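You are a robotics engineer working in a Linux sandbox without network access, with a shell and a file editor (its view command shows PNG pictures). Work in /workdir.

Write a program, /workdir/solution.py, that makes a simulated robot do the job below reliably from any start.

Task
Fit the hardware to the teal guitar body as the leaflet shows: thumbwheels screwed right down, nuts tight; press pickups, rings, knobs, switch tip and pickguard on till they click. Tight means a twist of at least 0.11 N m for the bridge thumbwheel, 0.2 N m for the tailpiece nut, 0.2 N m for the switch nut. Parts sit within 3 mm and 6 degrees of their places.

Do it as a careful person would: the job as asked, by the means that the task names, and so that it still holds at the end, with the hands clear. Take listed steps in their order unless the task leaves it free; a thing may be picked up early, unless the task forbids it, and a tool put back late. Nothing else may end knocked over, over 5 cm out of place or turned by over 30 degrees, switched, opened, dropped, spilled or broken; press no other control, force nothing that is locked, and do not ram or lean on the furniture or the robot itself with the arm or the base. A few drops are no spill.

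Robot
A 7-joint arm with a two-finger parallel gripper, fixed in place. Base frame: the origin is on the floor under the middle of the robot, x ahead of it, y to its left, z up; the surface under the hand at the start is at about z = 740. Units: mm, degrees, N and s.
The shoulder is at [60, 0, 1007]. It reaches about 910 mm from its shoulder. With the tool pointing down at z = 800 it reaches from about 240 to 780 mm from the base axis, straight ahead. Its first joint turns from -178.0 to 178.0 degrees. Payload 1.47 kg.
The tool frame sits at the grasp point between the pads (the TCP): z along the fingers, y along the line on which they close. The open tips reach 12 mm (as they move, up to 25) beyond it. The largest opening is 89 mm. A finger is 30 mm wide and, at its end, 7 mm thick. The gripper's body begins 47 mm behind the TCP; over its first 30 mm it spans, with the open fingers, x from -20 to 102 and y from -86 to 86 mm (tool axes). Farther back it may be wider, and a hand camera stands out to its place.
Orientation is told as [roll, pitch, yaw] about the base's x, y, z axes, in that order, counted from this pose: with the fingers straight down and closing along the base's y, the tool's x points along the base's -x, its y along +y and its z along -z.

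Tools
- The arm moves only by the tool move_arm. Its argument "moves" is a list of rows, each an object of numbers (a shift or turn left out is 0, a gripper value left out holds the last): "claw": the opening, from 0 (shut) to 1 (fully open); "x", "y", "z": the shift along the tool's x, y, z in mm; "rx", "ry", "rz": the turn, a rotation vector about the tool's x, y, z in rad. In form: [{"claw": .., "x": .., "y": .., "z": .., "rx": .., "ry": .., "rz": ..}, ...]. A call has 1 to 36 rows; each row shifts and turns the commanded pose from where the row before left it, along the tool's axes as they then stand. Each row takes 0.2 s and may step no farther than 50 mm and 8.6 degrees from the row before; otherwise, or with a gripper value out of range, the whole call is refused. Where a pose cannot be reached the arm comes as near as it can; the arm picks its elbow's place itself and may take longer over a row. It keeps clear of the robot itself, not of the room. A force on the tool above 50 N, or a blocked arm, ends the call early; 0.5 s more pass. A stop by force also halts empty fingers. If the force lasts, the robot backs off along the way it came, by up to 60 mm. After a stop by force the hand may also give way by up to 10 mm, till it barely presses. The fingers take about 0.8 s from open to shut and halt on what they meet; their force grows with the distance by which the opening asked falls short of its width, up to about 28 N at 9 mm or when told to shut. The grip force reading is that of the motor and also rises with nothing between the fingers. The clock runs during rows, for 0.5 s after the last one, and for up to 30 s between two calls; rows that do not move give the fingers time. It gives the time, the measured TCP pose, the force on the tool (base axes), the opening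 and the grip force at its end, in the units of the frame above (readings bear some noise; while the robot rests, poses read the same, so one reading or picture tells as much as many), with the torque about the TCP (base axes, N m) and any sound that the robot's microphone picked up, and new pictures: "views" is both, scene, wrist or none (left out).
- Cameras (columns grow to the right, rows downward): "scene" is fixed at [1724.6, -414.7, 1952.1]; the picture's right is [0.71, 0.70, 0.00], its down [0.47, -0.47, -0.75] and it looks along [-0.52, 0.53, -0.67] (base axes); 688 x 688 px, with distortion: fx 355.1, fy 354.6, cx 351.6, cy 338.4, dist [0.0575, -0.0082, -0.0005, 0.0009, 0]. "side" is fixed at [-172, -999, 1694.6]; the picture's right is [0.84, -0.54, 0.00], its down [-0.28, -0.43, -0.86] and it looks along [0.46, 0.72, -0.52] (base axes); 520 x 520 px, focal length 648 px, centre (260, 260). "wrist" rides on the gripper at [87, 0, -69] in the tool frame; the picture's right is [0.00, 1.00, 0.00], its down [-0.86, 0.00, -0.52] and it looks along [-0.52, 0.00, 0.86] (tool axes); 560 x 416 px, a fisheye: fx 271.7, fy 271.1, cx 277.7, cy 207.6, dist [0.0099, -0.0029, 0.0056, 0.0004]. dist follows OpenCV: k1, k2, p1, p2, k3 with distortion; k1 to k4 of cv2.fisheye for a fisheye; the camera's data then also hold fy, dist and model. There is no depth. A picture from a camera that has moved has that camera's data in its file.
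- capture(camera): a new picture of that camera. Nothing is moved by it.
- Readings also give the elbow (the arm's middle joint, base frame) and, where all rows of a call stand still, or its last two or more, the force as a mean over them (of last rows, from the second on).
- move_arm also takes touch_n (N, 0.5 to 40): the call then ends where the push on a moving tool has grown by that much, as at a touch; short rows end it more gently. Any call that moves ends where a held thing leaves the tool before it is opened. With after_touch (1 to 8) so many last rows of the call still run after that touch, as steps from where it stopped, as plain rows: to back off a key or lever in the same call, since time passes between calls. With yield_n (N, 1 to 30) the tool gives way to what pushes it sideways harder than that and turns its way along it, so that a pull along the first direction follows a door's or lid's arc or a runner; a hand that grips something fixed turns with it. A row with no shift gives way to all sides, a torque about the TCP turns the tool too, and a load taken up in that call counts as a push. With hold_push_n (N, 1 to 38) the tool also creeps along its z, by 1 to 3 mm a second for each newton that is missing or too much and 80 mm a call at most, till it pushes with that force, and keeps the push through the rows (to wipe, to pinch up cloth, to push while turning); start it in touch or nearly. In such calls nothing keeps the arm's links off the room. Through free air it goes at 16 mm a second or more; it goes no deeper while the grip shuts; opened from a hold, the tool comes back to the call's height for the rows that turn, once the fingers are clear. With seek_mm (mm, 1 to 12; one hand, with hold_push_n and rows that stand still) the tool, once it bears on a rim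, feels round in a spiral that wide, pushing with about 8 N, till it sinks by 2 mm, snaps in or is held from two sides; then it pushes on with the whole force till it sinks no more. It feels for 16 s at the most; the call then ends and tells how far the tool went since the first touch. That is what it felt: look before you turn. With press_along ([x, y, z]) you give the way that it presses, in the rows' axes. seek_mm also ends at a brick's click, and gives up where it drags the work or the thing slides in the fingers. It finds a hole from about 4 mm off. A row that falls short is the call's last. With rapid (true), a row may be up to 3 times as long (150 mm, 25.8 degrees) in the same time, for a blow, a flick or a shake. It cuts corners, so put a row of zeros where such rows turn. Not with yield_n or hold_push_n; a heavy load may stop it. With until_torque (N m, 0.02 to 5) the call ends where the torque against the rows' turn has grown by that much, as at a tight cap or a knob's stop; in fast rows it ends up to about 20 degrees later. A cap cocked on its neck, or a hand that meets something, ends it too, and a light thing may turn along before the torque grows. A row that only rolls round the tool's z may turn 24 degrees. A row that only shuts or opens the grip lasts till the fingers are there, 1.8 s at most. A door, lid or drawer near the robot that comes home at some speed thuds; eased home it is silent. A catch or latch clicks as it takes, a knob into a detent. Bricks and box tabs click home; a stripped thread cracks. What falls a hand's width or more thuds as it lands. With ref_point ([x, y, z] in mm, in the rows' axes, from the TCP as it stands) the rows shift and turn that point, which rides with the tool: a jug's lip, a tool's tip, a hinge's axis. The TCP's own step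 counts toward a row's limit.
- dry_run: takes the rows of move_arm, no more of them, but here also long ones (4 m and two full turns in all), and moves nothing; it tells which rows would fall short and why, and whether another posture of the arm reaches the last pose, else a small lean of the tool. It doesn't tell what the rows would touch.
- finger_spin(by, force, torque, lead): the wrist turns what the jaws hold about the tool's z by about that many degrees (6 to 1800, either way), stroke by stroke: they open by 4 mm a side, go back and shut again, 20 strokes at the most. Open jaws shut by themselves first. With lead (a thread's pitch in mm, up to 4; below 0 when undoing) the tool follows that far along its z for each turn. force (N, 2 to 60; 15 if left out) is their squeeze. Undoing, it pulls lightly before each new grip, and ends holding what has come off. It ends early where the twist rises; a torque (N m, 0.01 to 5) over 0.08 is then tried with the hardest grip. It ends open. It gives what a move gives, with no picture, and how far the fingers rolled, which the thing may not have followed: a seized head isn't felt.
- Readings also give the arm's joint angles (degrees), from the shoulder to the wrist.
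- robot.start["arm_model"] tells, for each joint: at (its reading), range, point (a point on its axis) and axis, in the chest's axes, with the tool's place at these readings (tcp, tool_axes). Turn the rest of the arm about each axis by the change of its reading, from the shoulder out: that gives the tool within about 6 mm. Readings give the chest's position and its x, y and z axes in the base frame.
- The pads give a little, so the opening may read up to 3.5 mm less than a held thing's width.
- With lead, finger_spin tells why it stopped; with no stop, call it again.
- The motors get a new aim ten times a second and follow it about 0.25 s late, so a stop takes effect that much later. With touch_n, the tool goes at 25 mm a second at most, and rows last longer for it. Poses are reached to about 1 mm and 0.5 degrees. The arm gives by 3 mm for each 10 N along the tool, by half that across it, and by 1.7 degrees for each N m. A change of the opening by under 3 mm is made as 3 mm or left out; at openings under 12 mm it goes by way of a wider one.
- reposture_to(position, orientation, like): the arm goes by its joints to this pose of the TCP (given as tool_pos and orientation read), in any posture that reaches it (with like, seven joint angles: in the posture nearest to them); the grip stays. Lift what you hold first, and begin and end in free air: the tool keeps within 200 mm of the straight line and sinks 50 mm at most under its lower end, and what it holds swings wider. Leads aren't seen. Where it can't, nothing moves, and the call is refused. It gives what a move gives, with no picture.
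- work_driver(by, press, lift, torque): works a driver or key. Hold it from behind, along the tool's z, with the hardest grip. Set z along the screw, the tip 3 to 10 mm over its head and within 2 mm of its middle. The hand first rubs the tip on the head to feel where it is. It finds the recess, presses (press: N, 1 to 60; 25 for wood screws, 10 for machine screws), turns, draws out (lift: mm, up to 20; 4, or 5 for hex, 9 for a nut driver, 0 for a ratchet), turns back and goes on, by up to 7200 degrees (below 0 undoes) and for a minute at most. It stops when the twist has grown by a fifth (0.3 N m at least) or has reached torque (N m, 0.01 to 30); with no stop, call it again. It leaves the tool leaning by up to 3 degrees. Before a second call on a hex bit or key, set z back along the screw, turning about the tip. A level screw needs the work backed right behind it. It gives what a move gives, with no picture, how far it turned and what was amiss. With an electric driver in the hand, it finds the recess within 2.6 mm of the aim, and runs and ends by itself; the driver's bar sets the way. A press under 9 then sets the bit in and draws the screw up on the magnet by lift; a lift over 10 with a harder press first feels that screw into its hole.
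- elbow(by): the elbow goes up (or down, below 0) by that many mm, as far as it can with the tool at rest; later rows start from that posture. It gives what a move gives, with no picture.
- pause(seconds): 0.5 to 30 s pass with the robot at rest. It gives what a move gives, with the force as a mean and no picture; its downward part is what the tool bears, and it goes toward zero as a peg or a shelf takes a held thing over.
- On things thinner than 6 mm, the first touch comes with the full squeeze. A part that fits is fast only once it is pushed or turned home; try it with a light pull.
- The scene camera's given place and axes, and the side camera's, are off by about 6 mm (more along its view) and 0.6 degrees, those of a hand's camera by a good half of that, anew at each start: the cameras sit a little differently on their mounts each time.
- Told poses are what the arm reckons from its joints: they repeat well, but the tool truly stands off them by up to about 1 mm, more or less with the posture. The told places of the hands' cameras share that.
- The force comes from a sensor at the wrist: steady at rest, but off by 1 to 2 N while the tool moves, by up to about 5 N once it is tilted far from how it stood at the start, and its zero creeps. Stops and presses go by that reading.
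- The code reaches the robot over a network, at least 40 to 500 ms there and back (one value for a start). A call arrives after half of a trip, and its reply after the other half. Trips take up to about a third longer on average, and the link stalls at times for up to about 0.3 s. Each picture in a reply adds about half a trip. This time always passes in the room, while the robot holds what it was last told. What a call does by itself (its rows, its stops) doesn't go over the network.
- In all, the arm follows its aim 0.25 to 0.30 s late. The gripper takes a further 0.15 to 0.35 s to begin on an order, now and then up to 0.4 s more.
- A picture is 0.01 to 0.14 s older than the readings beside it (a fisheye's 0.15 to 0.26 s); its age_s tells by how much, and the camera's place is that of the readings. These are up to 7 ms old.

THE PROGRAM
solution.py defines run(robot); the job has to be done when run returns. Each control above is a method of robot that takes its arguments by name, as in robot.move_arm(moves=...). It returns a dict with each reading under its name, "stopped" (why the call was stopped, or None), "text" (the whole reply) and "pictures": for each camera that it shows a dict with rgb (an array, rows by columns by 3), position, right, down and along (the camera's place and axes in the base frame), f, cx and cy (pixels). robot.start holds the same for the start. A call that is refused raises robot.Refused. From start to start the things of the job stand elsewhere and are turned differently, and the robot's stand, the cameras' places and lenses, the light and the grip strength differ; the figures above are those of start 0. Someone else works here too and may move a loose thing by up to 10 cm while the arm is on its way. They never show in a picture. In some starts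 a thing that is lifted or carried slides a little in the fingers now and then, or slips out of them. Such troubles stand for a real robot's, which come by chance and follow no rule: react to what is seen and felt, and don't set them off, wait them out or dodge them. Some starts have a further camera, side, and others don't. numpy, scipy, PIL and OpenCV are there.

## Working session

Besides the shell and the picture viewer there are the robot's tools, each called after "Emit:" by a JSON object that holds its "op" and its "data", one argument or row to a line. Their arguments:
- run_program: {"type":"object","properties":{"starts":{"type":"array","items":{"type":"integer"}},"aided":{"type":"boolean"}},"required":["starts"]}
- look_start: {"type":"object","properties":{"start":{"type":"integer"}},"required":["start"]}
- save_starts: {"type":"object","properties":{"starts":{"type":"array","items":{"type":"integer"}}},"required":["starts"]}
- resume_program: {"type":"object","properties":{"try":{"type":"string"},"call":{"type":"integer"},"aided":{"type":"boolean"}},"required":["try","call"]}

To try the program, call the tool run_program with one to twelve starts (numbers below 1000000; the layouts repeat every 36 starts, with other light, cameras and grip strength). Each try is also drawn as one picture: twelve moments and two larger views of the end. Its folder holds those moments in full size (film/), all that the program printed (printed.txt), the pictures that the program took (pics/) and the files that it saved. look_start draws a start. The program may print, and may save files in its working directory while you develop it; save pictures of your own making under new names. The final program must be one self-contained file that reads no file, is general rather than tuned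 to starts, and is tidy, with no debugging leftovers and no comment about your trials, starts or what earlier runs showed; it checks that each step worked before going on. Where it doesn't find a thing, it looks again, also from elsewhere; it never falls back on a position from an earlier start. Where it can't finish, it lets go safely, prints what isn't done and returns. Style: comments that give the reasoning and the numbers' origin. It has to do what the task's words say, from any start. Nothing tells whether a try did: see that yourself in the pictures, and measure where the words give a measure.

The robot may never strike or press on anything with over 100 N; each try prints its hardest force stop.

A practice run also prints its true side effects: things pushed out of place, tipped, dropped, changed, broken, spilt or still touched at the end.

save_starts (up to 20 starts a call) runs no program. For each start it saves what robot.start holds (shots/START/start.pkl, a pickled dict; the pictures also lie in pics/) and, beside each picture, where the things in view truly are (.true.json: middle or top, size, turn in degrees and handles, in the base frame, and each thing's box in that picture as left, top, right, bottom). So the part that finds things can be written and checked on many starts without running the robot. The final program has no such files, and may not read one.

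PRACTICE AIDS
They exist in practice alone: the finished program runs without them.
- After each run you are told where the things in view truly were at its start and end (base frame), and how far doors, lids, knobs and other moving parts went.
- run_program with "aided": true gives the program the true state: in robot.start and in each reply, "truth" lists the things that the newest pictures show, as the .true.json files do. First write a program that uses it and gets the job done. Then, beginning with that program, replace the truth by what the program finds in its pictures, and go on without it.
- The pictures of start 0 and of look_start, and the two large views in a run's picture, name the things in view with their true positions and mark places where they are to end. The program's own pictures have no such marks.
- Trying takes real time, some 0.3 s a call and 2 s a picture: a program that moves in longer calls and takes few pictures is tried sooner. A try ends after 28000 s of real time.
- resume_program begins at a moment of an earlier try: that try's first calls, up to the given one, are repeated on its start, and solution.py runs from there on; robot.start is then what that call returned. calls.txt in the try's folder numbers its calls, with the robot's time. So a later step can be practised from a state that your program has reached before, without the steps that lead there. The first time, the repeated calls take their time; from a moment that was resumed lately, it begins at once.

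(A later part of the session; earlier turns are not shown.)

```bash
cd /workdir; ls; ls dev runs | head -100; wc -l dev/p*.py; cat solution.py
```

```text
dev
old
pics
runs
shots
solution.py
start0
v
dev:
__pycache__
cam.py
core0.py
dbg.py
exp2.py
harness.py
lab.py
lg.sh
mock.py
p1_geom.py
p2_shape.py
p3_pic.py
p4_parts.py
p5_arm.py
p6_grasp.py
p7_find.py
p8_scene.py
p9_job.py
replay.py
stress.py

runs:
004_start0
005_start8
006_start8
007_start2
007_start7
008_start0
009_start0
010_start0
011_start0
011_start1
011_start2
011_start3
012_start0
012_start108
012_start144
012_start180
012_start36
012_start72
013_start0
013_start108
013_start144
013_start180
013_start216
013_start36
013_start72
014_start103
014_start123
014_start37
014_start41
014_start43
014_start46
014_start56
014_start65
014_start69
014_start74
014_start85
014_start99
015_start360
015_start361
015_start362
015_start363
015_start364
015_start365
015_start366
015_start367
015_start368
015_start369
015_start370
015_start371
016_start396
016_start397
016_start399
016_start401
016_start403
016_start405
017_start405
018_start401
019_start432
019_start433
019_start434
019_start435
019_start437
019_start439
019_start440
019_start441
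020_start435
021_start468
021_start469
021_start470
021_start471
021_start473
021_start475
021_start476
021_start477
021_start478
021_start488
021_start497
   75 dev/p1_geom.py
   96 dev/p2_shape.py
  212 dev/p3_pic.py
   53 dev/p4_parts.py
  248 dev/p5_arm.py
   87 dev/p6_grasp.py
  231 dev/p7_find.py
  195 dev/p8_scene.py
  475 dev/p9_job.py
 1672 total
import sys; sys.path.insert(0,'/workdir/dev')
import stress
def run(robot):
    n=stress.start_number()
    stress.run(robot,flip={0:(0,9),1:(12,)}.get(n%4,()))
```

```bash
cd /workdir/dev; cat p1_geom.py p2_shape.py p3_pic.py
```

```text
import collections
import functools
import itertools

import numpy as np
import cv2
from scipy import ndimage
from scipy.linalg import block_diag
from scipy.spatial import ConvexHull
from scipy.spatial.distance import cdist
from scipy.spatial.transform import Rotation

X, Y, Z = np.eye(3)


NOTES = []  # dev


def note(*things):  # dev
    for hook in NOTES:  # dev
        hook(*things)  # dev


def turn(axis, degrees):
    """Rotation matrix about a unit axis."""
    return cv2.Rodrigues(np.radians(degrees) * np.asarray(axis, float))[0]


def rotvec(R):
    return Rotation.from_matrix(R).as_rotvec()


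def pose(p=(0, 0, 0), R=np.eye(3)):
    T = np.eye(4)
    T[:3, :3], T[:3, 3] = R, p
    return T


def inv(T):
    return pose(-T[:3, :3].T @ T[:3, 3], T[:3, :3].T)


def apply(T, points):
    return np.asarray(points, float) @ T[:3, :3].T + T[:3, 3]


def shifted(T, by):
    """The pose moved by a vector of the base frame."""
    return pose(T[:3, 3] + by, T[:3, :3])


def unit(v):
    return v / np.maximum(np.linalg.norm(v, axis=-1, keepdims=True), 1e-9)


def angle(a, b):
    return float(np.degrees(np.arccos(np.clip(unit(a) @ unit(b), -1, 1))))


def align(a, b):
    """The smallest rotation that takes direction a to direction b."""
    axis = np.cross(a, b)
    if np.linalg.norm(axis) < 1e-6:
        axis = np.cross(a, X if abs(a[0]) < 0.7 else Y)
    return turn(unit(axis), angle(a, b))


def nudged(T, step):
    """The pose shifted by step[:3] and turned about its own origin by step[3:] (rad)."""
    return pose(T[:3, 3] + step[:3], cv2.Rodrigues(np.array(step[3:6], float))[0] @ T[:3, :3])


def gap(A, B):
    """Distance (mm) and angle (degrees) between two poses."""
    return np.linalg.norm(A[:3, 3] - B[:3, 3]), np.degrees(np.linalg.norm(rotvec(A[:3, :3].T @ B[:3, :3])))
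from p1_geom import *


def ring_of(radius, z, at=(0, 0), n=32):
    a = np.arange(n) * 2 * np.pi / n
    return np.c_[at[0] + radius * np.cos(a), at[1] + radius * np.sin(a), np.full(n, z)]


def rect(w, l, z, at=(0, 0), cut=0.0):
    """Corners of a w by l rectangle at height z; `cut` chamfers them."""
    a, b = w / 2, l / 2
    half = [(a, cut - b), (a, b - cut), (a - cut, b), (cut - a, b)] if cut else [(a, -b), (a, b)]
    xy = np.r_[half, -np.array(half)] + at
    return np.c_[xy, np.full(len(xy), z)]


def block(w, l, z0, z1, at=(0, 0), cut=0.0):
    return np.r_[rect(w, l, z0, at, cut), rect(w, l, z1, at, cut)]


def rod(diameter, z0, z1, at=(0, 0)):
    return np.r_[ring_of(diameter / 2, z0, at), ring_of(diameter / 2, z1, at)]


class Solid:
    """A convex piece, kept as its corners, face planes and edges."""

    def __init__(self, corners):
        hull = ConvexHull(corners)
        self.corners = corners[hull.vertices]
        self.planes = np.unique(hull.equations.round(5), axis=0)
        self.middle = (corners.min(0) + corners.max(0)) / 2
        self.radius = np.linalg.norm(corners - self.middle, axis=1).max()
        self.edges = []
        normals = hull.equations[:, :3]
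        for i, (face, neighbours) in enumerate(zip(hull.simplices, hull.neighbors)):
            for k, j in enumerate(neighbours):
                if j > i and normals[i] @ normals[j] < 0.9999:
                    a, b = corners[np.delete(face, k)]
                    self.edges.append((a, b, normals[i], normals[j]))

    def depth(self, points):
        """How far points lie inside (below 0: about that far outside)."""
        return -(points @ self.planes[:, :3].T + self.planes[:, 3]).max(-1)

    def hides(self, points, eye, margin=-0.15):
        """Whether the piece, grown by `margin`, lies between the points and the eye."""
        rays = eye - points
        t = np.clip(((self.middle - points) * rays).sum(1) / (rays * rays).sum(1), 0, 1)
        near = np.linalg.norm(points + t[:, None] * rays - self.middle, axis=1) < self.radius + 2 * abs(margin)
        height = points[near] @ self.planes[:, :3].T + self.planes[:, 3] - margin
        rate = rays[near] @ self.planes[:, :3].T
        cross = -height / np.where(np.abs(rate) < 1e-9, 1e-9, rate)
        enter = np.where(rate < -1e-9, cross, 0).max(1)
        leave = np.where(rate < -1e-9, 1, cross).min(1)
        near[near] = np.maximum(enter, 0) < np.minimum(leave, 1)
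        return near


class Shape:
    """A rigid thing: convex pieces, and outlines drawn on its faces (holes, dots, rims)."""

    def __init__(self, pieces=(), marks=(), step=2.0):
        self.solids = [Solid(np.asarray(p, float)) for p in pieces]
        edges = [e + (e[2] @ e[3] < 0.85,) for s in self.solids for e in s.edges]
        for line, normal in marks:
            edges += [(a, b, normal, normal, True) for a, b in zip(line, np.roll(line, -1, 0))]
        rows = []
        for a, b, n1, n2, sharp in edges:
            length = np.linalg.norm(b - a)
            count = max(1, round(length / step))
            for k in range(count):
                rows.append(np.r_[a + (b - a) * (k + 0.5) / count, (b - a) / count, n1, n2, sharp])
        rows = np.array(rows)
        self.points, self.spans, self.side1, self.side2 = np.split(rows[:, :12], 4, axis=1)
        self.sharp = rows[:, 12] > 0
        low, high = self.points.min(0), self.points.max(0)
        self.middle = (low + high) / 2
        inside = np.random.default_rng(0).uniform(low, high, (1000, 3))
        self.core = inside[np.max([s.depth(inside) for s in self.solids], 0) > 0.8][:60]

    def hides(self, points, eye, margin=-0.15):
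        hidden = np.zeros(len(points), bool)
        for solid in self.solids:
            hidden |= solid.hides(points, eye, margin)
        return hidden

    def facing(self, eye):
        """Indices of the edge samples that face the eye: creases, marks and the silhouette."""
        rays = unit(eye - self.points)
        f1, f2 = (rays * self.side1).sum(1), (rays * self.side2).sum(1)
        return np.flatnonzero(np.where(self.sharp, np.maximum(f1, f2) > 0.1, f1 * f2 < 0))

    def seen_from(self, eye):
        index = self.facing(eye)
        return index[~self.hides(self.points[index], eye)]
from p2_shape import *

# The wrist camera on the tool, as the robot tells it: 31.14 degrees in from the tool's z.
MOUNT = pose((86.66, 0, -69.38), turn(Y, -31.14) @ np.c_[Y, -X, Z])


def finger_reach(width):
    """How far the tips lie beyond the TCP: they swing on 55 mm links, from 12 (open) to 25 mm."""
    return np.sqrt(55 ** 2 - (width / 2 - 8.5) ** 2) - 29.85


@functools.lru_cache(None)
def finger_shape(width):
    """Both fingers in the tool frame: a 30 by 7 mm plate, a rib behind it, and the links above."""
    tip, pieces = finger_reach(width), []
    for side in (1, -1):
        inner = side * width / 2
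        pieces += [block(30, 7, tip - 40, tip, (0, inner + side * 3.5)),
                   block(20, 13, tip - 40, tip - 16, (0, inner + side * 6.5)),
                   np.r_[rect(34, 20, tip - 36, (0, inner + side * 16)), rect(40, 66, -60, (0, side * 47))]]
    return Shape(pieces, step=1000)


def fingertips(width):
    """The last millimetre of both fingers."""
    tip = finger_reach(width)
    return Shape([block(30, 7, tip - 1, tip, (0, side * (width / 2 + 3.5))) for side in (1, -1)], step=1000)


class Eye:
    """Where the wrist camera truly sits on the tool."""

    def __init__(self):
        self.mount = MOUNT.copy()
        self.wood = np.zeros(3)


def ramp(value, none, full):
    return np.clip((value - none) / (full - none), 0, 1)


def log_colour(rgb):
    """Redness, blueness and brightness as logarithms, so that a cast or an exposure only shifts them."""
    r, g, b = np.moveaxis(np.log(rgb + np.float32(4)), -1, 0)
    return np.stack([r - g, b - g, g], -1)


def share(colour, tint):
    """How well a tint, counted from the bench's wood, goes with a colour (0 to 1)."""
    red, blue, light = np.moveaxis(tint, -1, 0)
    shade = np.minimum(light, 0)
    warm, cool = red + 0.08 * shade, blue - 0.15 * shade
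    if colour == "plain":
        return ramp(cool, 0.12, 0.22) * ramp(red, 0.08 - 0.08 * shade, -0.04 - 0.08 * shade) * ramp(red, -0.7, -0.5)
    if colour == "pale":
        return share("plain", tint) * ramp(light, -2.0, -1.5)
    if colour == "cream":
        return ramp(cool, 0.03, 0.1) * ramp(cool, 0.36, 0.28) * ramp(warm, 0.04, -0.02) * ramp(light, -2.0, -1.5) * ramp(red, -0.7, -0.5)
    if colour == "gold":
        return ramp(blue - 0.22 * shade + 2 * np.minimum(red, 0), -0.2, -0.35) * ramp(warm, 0.32, 0.22) * ramp(red, -0.5, -0.4)
    if colour == "orange":
        return ramp(cool, -0.2, -0.4) * ramp(warm, 0.15, 0.25)
    if colour == "teal":
        return ramp(red, -0.5, -0.8)
    if colour == "felt":
        return ramp(warm, 0.02, 0.1) * ramp(warm, 0.7, 0.6) * ramp(cool, 0.12, 0.22)
    if colour == "wood":
        return ramp(np.abs(blue - 0.22 * shade), 0.2 - 0.06 * shade, 0.12 - 0.06 * shade) * ramp(np.abs(red + 0.11 * shade), 0.13, 0.08)
    return np.minimum(sum(share(c, tint) for c in colour.split()), 1)


class Picture:
    def __init__(self, data, width, eye):
        told = pose(data["position"], Rotation.from_matrix(np.c_[data["right"], data["down"], data["along"]]).as_matrix())
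        self.tool = told @ inv(MOUNT)
        self.eye, self.width, self.rgb = eye, width, data["rgb"]
        self.focal = np.array([data["f"], data["fy"]])
        self.centre = np.array([data["cx"], data["cy"]])
        self.dist = data["dist"]

    def soft(self):
        """The picture with its grain evened out: the root makes the noise alike in dark and bright parts."""
        return cv2.GaussianBlur(np.sqrt(self.rgb.astype(np.float32) + 6), (0, 0), 0.6)

    def tint(self):
        """Log colour against the bench's wood; the wood in this very picture sets the exposure."""
        tint = log_colour(self.soft ** 2 - 6) - self.eye.wood
        few = tint[::4, ::4].reshape(-1, 3)
        wood = few[(np.abs(few[:, 0]) < 0.06) & (np.abs(few[:, 1]) < 0.09) & (few[:, 2] > -1), 2]
        return (tint - (0, 0, np.percentile(wood, 70) if len(wood) > 200 else 0)).astype(np.float32)

    def grain(self):
        """Edge direction at each pixel as a complex number of twice the angle; it averages to 0 on clutter."""
        g = cv2.Sobel(self.soft, -1, 1, 0, scale=1 / 8) + 1j * cv2.Sobel(self.soft, -1, 0, 1, scale=1 / 8)
        field = (g * g).sum(2) / ((np.abs(g) ** 2).sum(2) + 0.45 ** 2)
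        return ndimage.gaussian_filter(field.astype(np.complex64), 1.0)

    @property
    def camera(self):
        return self.tool @ self.eye.mount

    def project(self, points):
        q = apply(inv(self.camera), points)
        r = np.maximum(np.hypot(q[..., 0], q[..., 1]), 1e-9)
        t = np.arctan2(r, q[..., 2])
        k, t2 = self.dist, t * t
        bent = t * (1 + t2 * (k[0] + t2 * (k[1] + t2 * (k[2] + t2 * k[3]))))
        return self.centre + self.focal * q[..., :2] * (bent / r)[..., None]

    def rays(self, pixels):
        xy = (np.asarray(pixels, float) - self.centre) / self.focal
        bent = np.maximum(np.hypot(xy[..., 0], xy[..., 1]), 1e-9)
        t, k = bent, self.dist
        for _ in range(6):
            t2 = t * t
            t = bent / (1 + t2 * (k[0] + t2 * (k[1] + t2 * (k[2] + t2 * k[3]))))
        return np.concatenate([xy * (np.sin(t) / bent)[..., None], np.cos(t)[..., None]], -1) @ self.camera[:3, :3].T

    def sample(self, image, pixels):
        flat = pixels.reshape(-1, 2).astype(np.float32)
        count = len(flat)
        flat = np.resize(flat, (count // 1024 + 1, 1024, 2))
        out = cv2.remap(image, flat, None, cv2.INTER_LINEAR, borderMode=cv2.BORDER_REPLICATE)
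        return out.reshape((-1,) + image.shape[2:])[:count].reshape(pixels.shape[:-1] + image.shape[2:])

    def clear(self, points, pixels):
        """Whether points lie in the frame and are not behind the hand."""
        u, v = pixels[..., 0], pixels[..., 1]
        ok = (u > 6) & (u < 553) & (v > 6) & (v < 360) & (np.hypot(u - 278, v - 208) < 285)
        ok[ok] = ~finger_shape(round(self.width)).hides(apply(inv(self.tool), points[ok]), self.eye.mount[:3, 3], 0.6)
        return ok


Fit = collections.namedtuple("Fit", "T quality evidence")


def edge_terms(pic, shape, T, reach, others=()):
    """Looks for each visible model edge along its normal, up to `reach` px away."""
    eye = pic.camera[:3, 3]
    index = shape.seen_from(apply(inv(T), eye))
    points, spans = apply(T, shape.points[index]), shape.spans[index] @ T[:3, :3].T
    pixels = pic.project(points)
    keep = pic.clear(points, pixels)
    for other, where in others:
        keep[keep] = ~other.hides(apply(inv(where), points[keep]), apply(inv(where), eye))
    points, spans, pixels, index = points[keep], spans[keep], pixels[keep], index[keep]
    if len(points) == 0:
        return None
    slope = (pic.project(points[:, None] + 0.1 * np.eye(3)) - pixels[:, None]) / 0.1
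    along = np.einsum("ni,nij->nj", spans, slope)
    length = np.linalg.norm(along, axis=1)
    normal = unit(along)[:, ::-1] * (1, -1)
    offsets = np.arange(-reach - 1.5, reach + 1.51, 0.5)
    smear = unit(along) * np.clip(length, 2, 6)[:, None]
    grid = (pixels[:, None, None] + offsets[None, :, None, None] * normal[:, None, None]
            + np.array([-0.4, 0, 0.4])[None, None, :, None] * smear[:, None, None])
    profile = pic.sample(pic.soft, grid).mean(2)
    step = profile[:, 3:] - profile[:, :-3]
    strength = np.linalg.norm(step, axis=2) / 1.5
    offsets = offsets[:-3] + 0.75
    mid = strength[:, 1:-1]
    peak = (mid >= strength[:, :-2]) & (mid > strength[:, 2:])
    merit = peak * mid / (mid + 1.0) * np.exp(-0.5 * (offsets[1:-1] / (0.7 * reach)) ** 2)
    best = merit.argmax(1) + 1
    rows = np.arange(len(best))
    a, b, c = (strength[rows, best + k] for k in (-1, 0, 1))
    miss = offsets[best] + 0.25 * np.clip((a - c) / np.minimum(a - 2 * b + c, -1e-6), -2, 2)
    found = (merit.max(1) > 0) * b * b / (b * b + 0.35 ** 2)
    return dict(points=points, pull=np.einsum("nij,nj->ni", slope, normal), miss=miss, found=found,
                size=np.minimum(length, 5) / 3, pixels=pixels, normal=normal, index=index)


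def stiffness(sigma, axes=np.eye(3)):
    """Inverse covariance of a pose that is known to sigma: mm along, and degrees about, three axes."""
    both = block_diag(axes, axes)
    return both / np.r_[sigma[:3], np.radians(sigma[3:])] ** 2 @ both.T


def fit(pics, shape, T, reaches, sigma, axes=np.eye(3), others=(), eye=None):
    """Gauss-Newton fit of a pose to the edges in the pictures."""
    prior, hold = T, stiffness(sigma, axes)
    if eye:
        hold = block_diag(hold, stiffness((4, 4, 4, 0.5, 0.5, 0.5)))
    for reach in reaches:
        rows, miss, weight, size = [], [], [], []
        for pic in pics:
            e = edge_terms(pic, shape, T, reach, others)
            if e is None:
                continue
            row = np.c_[e["pull"], np.cross(e["points"] - T[:3, 3], e["pull"])]
            if eye:
                R = pic.tool[:3, :3]
                row = np.c_[row, -e["pull"] @ R, -np.cross(e["points"] - pic.camera[:3, 3], e["pull"]) @ R]
            rows.append(row), miss.append(e["miss"]), weight.append(e["found"]), size.append(e["size"])
        if not rows:
            return Fit(T, 0.0, 0.0)
        J, miss, weight, size = (np.concatenate(a) for a in (rows, miss, weight, size))
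        back = np.r_[prior[:3, 3] - T[:3, 3], rotvec(prior[:3, :3] @ T[:3, :3].T)]
        if eye:
            back = np.r_[back, MOUNT[:3, 3] - eye.mount[:3, 3], rotvec(MOUNT[:3, :3] @ eye.mount[:3, :3].T)]
        step = np.zeros(J.shape[1])
        for scale in (0.6, 0.45, 0.3, 0.3):
            w = weight * size / (1 + ((miss - J @ step) / (scale * reach)) ** 2) ** 2
            step = np.linalg.solve((J.T * w) @ J + hold, (J.T * w) @ miss + hold @ back)
        T = nudged(T, step[:6])
        if eye:
            eye.mount = nudged(eye.mount, step[6:])
    quality = (weight * size * np.exp(-0.5 * ((miss - J @ step) / 0.8) ** 2)).sum() / size.sum()
    return Fit(T, quality, (quality - 0.25) * size.sum())
```

```bash
cd /workdir/dev; cat p4_parts.py p5_arm.py
```

```text
from p3_pic import *


def disc(diameter, z, at=(0, 0), facing=1):
    """A round mark (a hole, dot or cap) on a face that looks up (1) or down (-1)."""
    return ring_of(diameter / 2, z, at, 16), facing * Z


def bores(diameter, top, places=((0, 0),), bottom=0):
    return [disc(diameter, z, at, facing) for at in places for z, facing in ((top, 1), (bottom, -1))]


def pickup(width, bevel, rows, dot):
    body = np.r_[rect(64, width - 6, 0), block(70, width, 3, 24, cut=3), rect(70 - 2 * bevel, width - 2 * bevel, 27.2, cut=3 - bevel)]
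    return Shape([body], [disc(dot, 27.6, (x, y)) for x in range(-25, 26, 10) for y in rows])


POSTS = [(-37, 73), (37, 73)]
STUDS = [(-41, 123), (41, 123)]
POTS = [(-94, 117), (-94, 77), (-94, 37)]
SWITCH = (-94, -15)
SOCKETS = [(-79, -69), (-79, -117)]
CAVITIES = [(25, 39), (-32, 19), (-89, 39)]
GUARD = np.array([(-44.5, 16), (-29, 22.5), (35, 18.5), (41, 10), (41, -16.5), (36, -21), (-35.5, -20.5), (-44, 9)])

BODY = Shape(
    [rod(d, 0, h, at) for at in POSTS for d, h in ((5, 22), (10.5, 3))]
    + [rod(d, 0, h, at) for at in STUDS for d, h in ((6, 22), (14, 2.5))]
    + [rod(d, 0, h, at) for at in POTS for d, h in ((5.7, 17.5), (8.4, 5))]
    + [rod(d, 0, h, SWITCH) for d, h in ((9, 11), (6.5, 15), (4, 26))]
    + [rod(12.7, 0, 8.3, at) for at in SOCKETS],
    [(rect(71, w, 0, (0, y)), Z) for y, w in CAVITIES] + [disc(8.5, 8.3, at) for at in SOCKETS]
    + [disc(4, -11.5, (x, y)) for x in (-16, 16) for y in (-146, -181)])

SHAPES = {
    "thumbwheel": Shape([rod(22, 0, 8)], bores(4.7, 8)),
    "tailpiece nut": Shape([rod(14, 0, 4.5), rod(25, 4.5, 13.1)], bores(5.8, 13.1)),
    "switch nut": Shape([rod(25.9, 0, 8.8)], bores(10.5, 8.8)),
    "knob": Shape([np.r_[rod(21.9, 0, 15.2), ring_of(7.3, 18.6)]], [disc(7, 0, facing=-1)]),
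    "switch tip": Shape([np.r_[rod(12, 0, 16), ring_of(3.5, 20)]], [disc(6, 0, facing=-1)]),
    "tailpiece": Shape([block(104, 20, 0, 7), np.r_[block(52, 20, 7, 13), rect(45.3, 13.2, 16.3)]],
                       bores(8, 7, [(-41, 0), (41, 0)])),
    "bridge": Shape([block(88, 14.1, 0, 11)] + [block(7.8, 5.9, 11, 13, (x, 0)) for x in range(-25, 26, 10)],
                    bores(6, 11, [(-37, 0), (37, 0)])),
    "bridge pickup": pickup(38, 1.4, (-9, 9), 4.9),
    "middle pickup": pickup(18.2, 3, (0,), 4.4),
    "neck pickup": pickup(38, 3, (-9, 9), 5.5),
    "ring": Shape([block(82.3, 5.6, 1, 8.5, (0, y)) for y in (-22.4, 22.4)]
                  + [block(5.6, 50.4, 1, 8.5, (x, 0)) for x in (-38.35, 38.35)]),
    "control plate": Shape([block(172, 32, 0, 3)], bores(10.4, 3, [(x, 0) for x in (68, 28, -12, -64)])),
    "pickguard": Shape([np.array([(x, y, z) for x, y in GUARD for z in (0, 3)])],
                       [disc(4.5, 3, (x, 0)) for x in (-24, 24)]),
}
from p4_parts import *

DOWN = np.diag([-1.0, 1.0, -1.0])   # the tool's axes at orientation (0, 0, 0)
WIDEST = 89.0
HAND = np.r_[rect(122, 172, -47, (41, 0)), rect(170, 172, -80, (40, 0)), rect(110, 110, -260)]
CRUISE = 835.0


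class Trouble(Exception):
    """A step that did not work."""


class Lost(Trouble):
    """A thing is not found, though it was looked for from several places."""


class Slip(Trouble):
    """The held part has left the fingers."""


class Refusal(Trouble):
    """The robot has refused a call."""


def tool_axes(yaw, tilt=0.0):
    """Fingers down, turned by yaw; a tilt above 0 raises the camera's side."""
    return turn(Z, yaw) @ DOWN @ turn(Y, tilt)


class Arm:
    def __init__(self, robot):
        self.robot, self.last, self.eye = robot, robot.start, Eye()
        model, chest = robot.start["arm_model"], np.array(robot.start["chest position"])
        self.points, self.axes = np.array(model["point"]) + chest, unit(np.array(model["axis"], float))
        self.rest, self.limits = np.array(model["at"]), np.array(model["range"])
        self.rest_pose = pose(model["tcp"] + chest, Rotation.from_matrix(np.array(model["tool_axes"]).T).as_matrix())
        self.offsets = []
        self.load = np.zeros((0, 3))   # corners of the held part, in the tool frame
        self.tall = np.zeros((0, 3))   # points on things that reach above the cruising height
        self.held = 0.0                # width of the held part
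        self.clicked = False

    def forward(self, q):
        R, t, points, axes = np.eye(3), np.zeros(3), [], []
        for point, axis, change in zip(self.points, self.axes, q - self.rest):
            points.append(R @ point + t), axes.append(R @ axis)
            step = turn(axis, change)
            t, R = t + R @ (point - step @ point), R @ step
        return pose(t, R) @ self.rest_pose, np.array(points), np.array(axes)

    def posture(self, T, seed=None):
        """Elbow-up joint angles for a tool pose, or None. The wrist's roll is left for the caller to check."""
        wrist = T[:3, 3] - 247 * T[:3, 2] - self.points[1]
        if np.linalg.norm(wrist) > 790:
            return None
        if seed is None:
            q = np.array([np.degrees(np.arctan2(wrist[1], wrist[0])), 20, 0, 90, 0, 70, 0.0])
            now = self.forward(q)[0]
            now = align(now[:3, 2], T[:3, 2]) @ now[:3, :3]
            q[6] = np.degrees(np.arctan2(T[:3, 0] @ now[:, 1], T[:3, 0] @ now[:, 0]))
        else:
            q = seed.copy()
        share = np.array([1, 1, 0.3, 1, 1, 1, 1])
        for _ in range(40):
            now, points, axes = self.forward(q)
            error = np.r_[T[:3, 3] - now[:3, 3], 300 * cv2.Rodrigues(T[:3, :3] @ now[:3, :3].T)[0][:, 0]]
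            if np.linalg.norm(error) < 0.2:
                if seed is None:
                    q[6] = (q[6] + 180) % 360 - 180
                return q if np.all(((q > self.limits[:, 0] + 3) & (q < self.limits[:, 1] - 3))[:6]) else None
            J = np.r_[np.cross(axes, now[:3, 3] - points).T, 300 * axes.T] * share
            step = np.degrees(share * (J.T @ np.linalg.solve(J @ J.T + 100 * np.eye(6), error)))
            q = q + step * min(1, 15 / np.abs(step).max())
            q[3] = max(q[3], 12)
        return None

    @property
    def told(self):
        R = Rotation.from_euler("xyz", self.last["orientation"], degrees=True).as_matrix()
        return pose(self.last["tool_pos"], R @ DOWN)

    @property
    def T(self):
        """The tool's pose, in the frame that the camera's readings use."""
        return nudged(self.told, np.mean(self.offsets, 0)) if self.offsets else self.told

    @property
    def q(self):
        return np.array(self.last["joint angles"])

    @property
    def width(self):
        return self.last["grip_width"]

    @property
    def force(self):
        return np.array(self.last.get("mean force", self.last["force"]))

    def call(self, name, **arguments):
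        try:
            self.last = getattr(self.robot, name)(**arguments)
        except self.robot.Refused as why:
            raise Refusal(f"{name} was refused: {why}") from why
        self.clicked |= any(line.startswith("heard") and ("snap" in line or "click" in line) for line in self.last["text"].splitlines())
        if self.held and (self.width < self.held / 2 or "left the tool" in str(self.last["stopped"])):
            self.let_go()
            raise Slip("the part slipped out of the fingers")
        return self.last

    def let_go(self):
        self.held, self.load = 0.0, np.zeros((0, 3))

    def look(self):
        pic = Picture(self.robot.capture(camera="wrist")["pictures"]["wrist"], self.width, self.eye)
        told = self.told
        self.offsets.append(np.r_[pic.tool[:3, 3] - told[:3, 3], rotvec(pic.tool[:3, :3] @ told[:3, :3].T)])
        return pic

    def rows(self, start, end, step):
        spin, shift = rotvec(start[:3, :3].T @ end[:3, :3]), end[:3, 3] - start[:3, 3]
        count = int(max(1, np.ceil(np.linalg.norm(shift) / step), np.ceil(np.degrees(np.linalg.norm(spin)) / 8)))
        return [dict(zip(("x", "y", "z", "rx", "ry", "rz"),
                         map(float, np.r_[shift @ start[:3, :3] @ cv2.Rodrigues(spin * k / count)[0], spin] / count)))
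                for k in range(count)]

    def move(self, *targets, step=40.0, still=2, **options):
        """Straight lines through the targets; returns why the call was stopped, or None."""
        rows, start = [], self.T
        for target in targets:
            rows += self.rows(start, target, step)
            start = target
        rows += [{}] * still
        for first in range(0, len(rows), 36):
            if self.call("move_arm", moves=rows[first:first + 36], **options)["stopped"]:
                break
        return self.last["stopped"]

    def shift(self, by, **options):
        return self.move(shifted(self.T, by), **options)

    def settle(self, T):
        """Corrects the last millimetre: the readings are steadier than the moves."""
        for _ in range(3):
            if np.all(np.less(gap(T, self.T), (0.25, 0.3))):
                break
            self.move(T)

    def feel(self, T, step=5.0, force=3.0):
        """Goes to T unless something is in the way, and returns the distance that is left.

        The force wanders by 1 to 2 N on the move, so a stop counts only if it comes again at the same place.
        """
        for attempt in range(5):
            before = self.T
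            if not self.move(T, step=step, touch_n=force) or (attempt and gap(before, self.T)[0] < 0.8):
                break
        return gap(T, self.T)[0]

    def grip(self, width):
        self.call("move_arm", moves=[{"claw": float(np.clip(width / WIDEST, 0, 1))}, {}, {}, {}])

    def lowest(self, T):
        """Height of the lowest corner of the hand and of what it holds."""
        tips = rect(30, self.width + 14, finger_reach(self.width))
        return apply(T, np.r_[tips, HAND, self.load])[:, 2].min()

    def raised(self, T, floor):
        """A reachable pose over T with all of the hand above the floor; far out it lies nearer to the base."""
        rise = floor - self.lowest(T)
        if rise <= 0:
            return T
        inward = -unit((T[:3, 3] - self.points[0]) * (1, 1, 0))
        for back in range(0, 161, 20):
            high = shifted(T, rise * Z + back * inward)
            if self.posture(high) is not None:
                return high
        raise Trouble("a pose is out of reach")

    def clear(self, T):
        """Whether the hand, in any roll, keeps off the tall things."""
        x, y, z = apply(inv(T), self.tall).T
        return not np.any((z < 30) & (np.hypot(x, y) < np.where(z < -35, 135, 60)))

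    def swing(self, T, direct=False):
        """Goes to T by the joints, rising first by as much as that path sags."""
        floor = CRUISE
        for _ in range(4):
            start, end = self.raised(self.T, floor), self.raised(T, floor)
            first, last = self.posture(start, self.q), self.posture(end)
            if last is None:
                raise Trouble("a pose is out of reach")
            path = [self.forward(q)[0] for q in np.linspace(self.q if first is None else first, last, 12)]
            sag = CRUISE - min(map(self.lowest, path))
            if sag < 4:
                break
            floor += sag + 2
        if not direct and gap(start, end)[0] > 100 and not all(map(self.clear, path)):
            return False
        if gap(start, self.T)[0] > 4:
            self.move(start, still=0)
        told = nudged(end, -np.mean(self.offsets, 0)) if self.offsets else end
        angles = Rotation.from_matrix(told[:3, :3] @ DOWN).as_euler("xyz", degrees=True)
        try:
            self.call("reposture_to", position=told[:3, 3].tolist(), orientation=angles.tolist(),
                      like=np.clip(last, *self.limits.T).tolist())
        except Refusal:
            return False
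        return True

    def azimuth(self, point):
        return np.degrees(np.arctan2(point[1], point[0] - self.points[0, 0]))

    def travel(self, T):
        """Up, across by the joints, and down to T; if need be by way of a pose nearer to the base."""
        if not self.swing(T):
            azimuth = self.azimuth((self.T[:3, 3] + T[:3, 3]) / 2)
            self.swing(pose(self.points[0] + turn(Z, azimuth) @ (420, 0, -70), tool_axes(azimuth + 180)), True)
            if not self.swing(T, True):
                raise Trouble("the arm finds no way to a pose")
        if self.lowest(T) > CRUISE - 15:
            if gap(T, self.T)[0] > 3:
                self.move(T)
        else:
            self.move(self.raised(T, CRUISE - 5), still=1)
            if self.feel(T, force=4) > 3 and self.last["stopped"]:
                raise Trouble("the hand met something on its way down")

    def roll(self, degrees):
        count = int(abs(degrees) // 23) + 1
        self.call("move_arm", moves=[{"rz": float(np.radians(degrees) / count)}] * count + [{}] * 2)

    def orbit(self, point, back=95.0, rolls=(-120, 0, 120)):
        """Pictures of a point from all round: only the wrist rolls, which carries the camera in a circle."""
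        azimuth = self.azimuth(point)
        rolls = sorted(rolls, reverse=bool(self.q[6] > 0))
        for lean in range(0, 61, 8):
            R = tool_axes(azimuth + 180, lean)
            T = pose(point - back * R[:, 2], R)
            T = T @ pose(-max(0, CRUISE - 10 - self.lowest(T)) / -R[2, 2] * Z)
            q = self.posture(T)
            if q is not None and q[3] > 30 and self.clear(T):
                break
        self.travel(T @ pose(R=turn(Z, rolls[0])))
        pics = []
        for change in np.diff(rolls, prepend=rolls[0]):
            self.roll(change)
            pics.append(self.look())
        return pics
```

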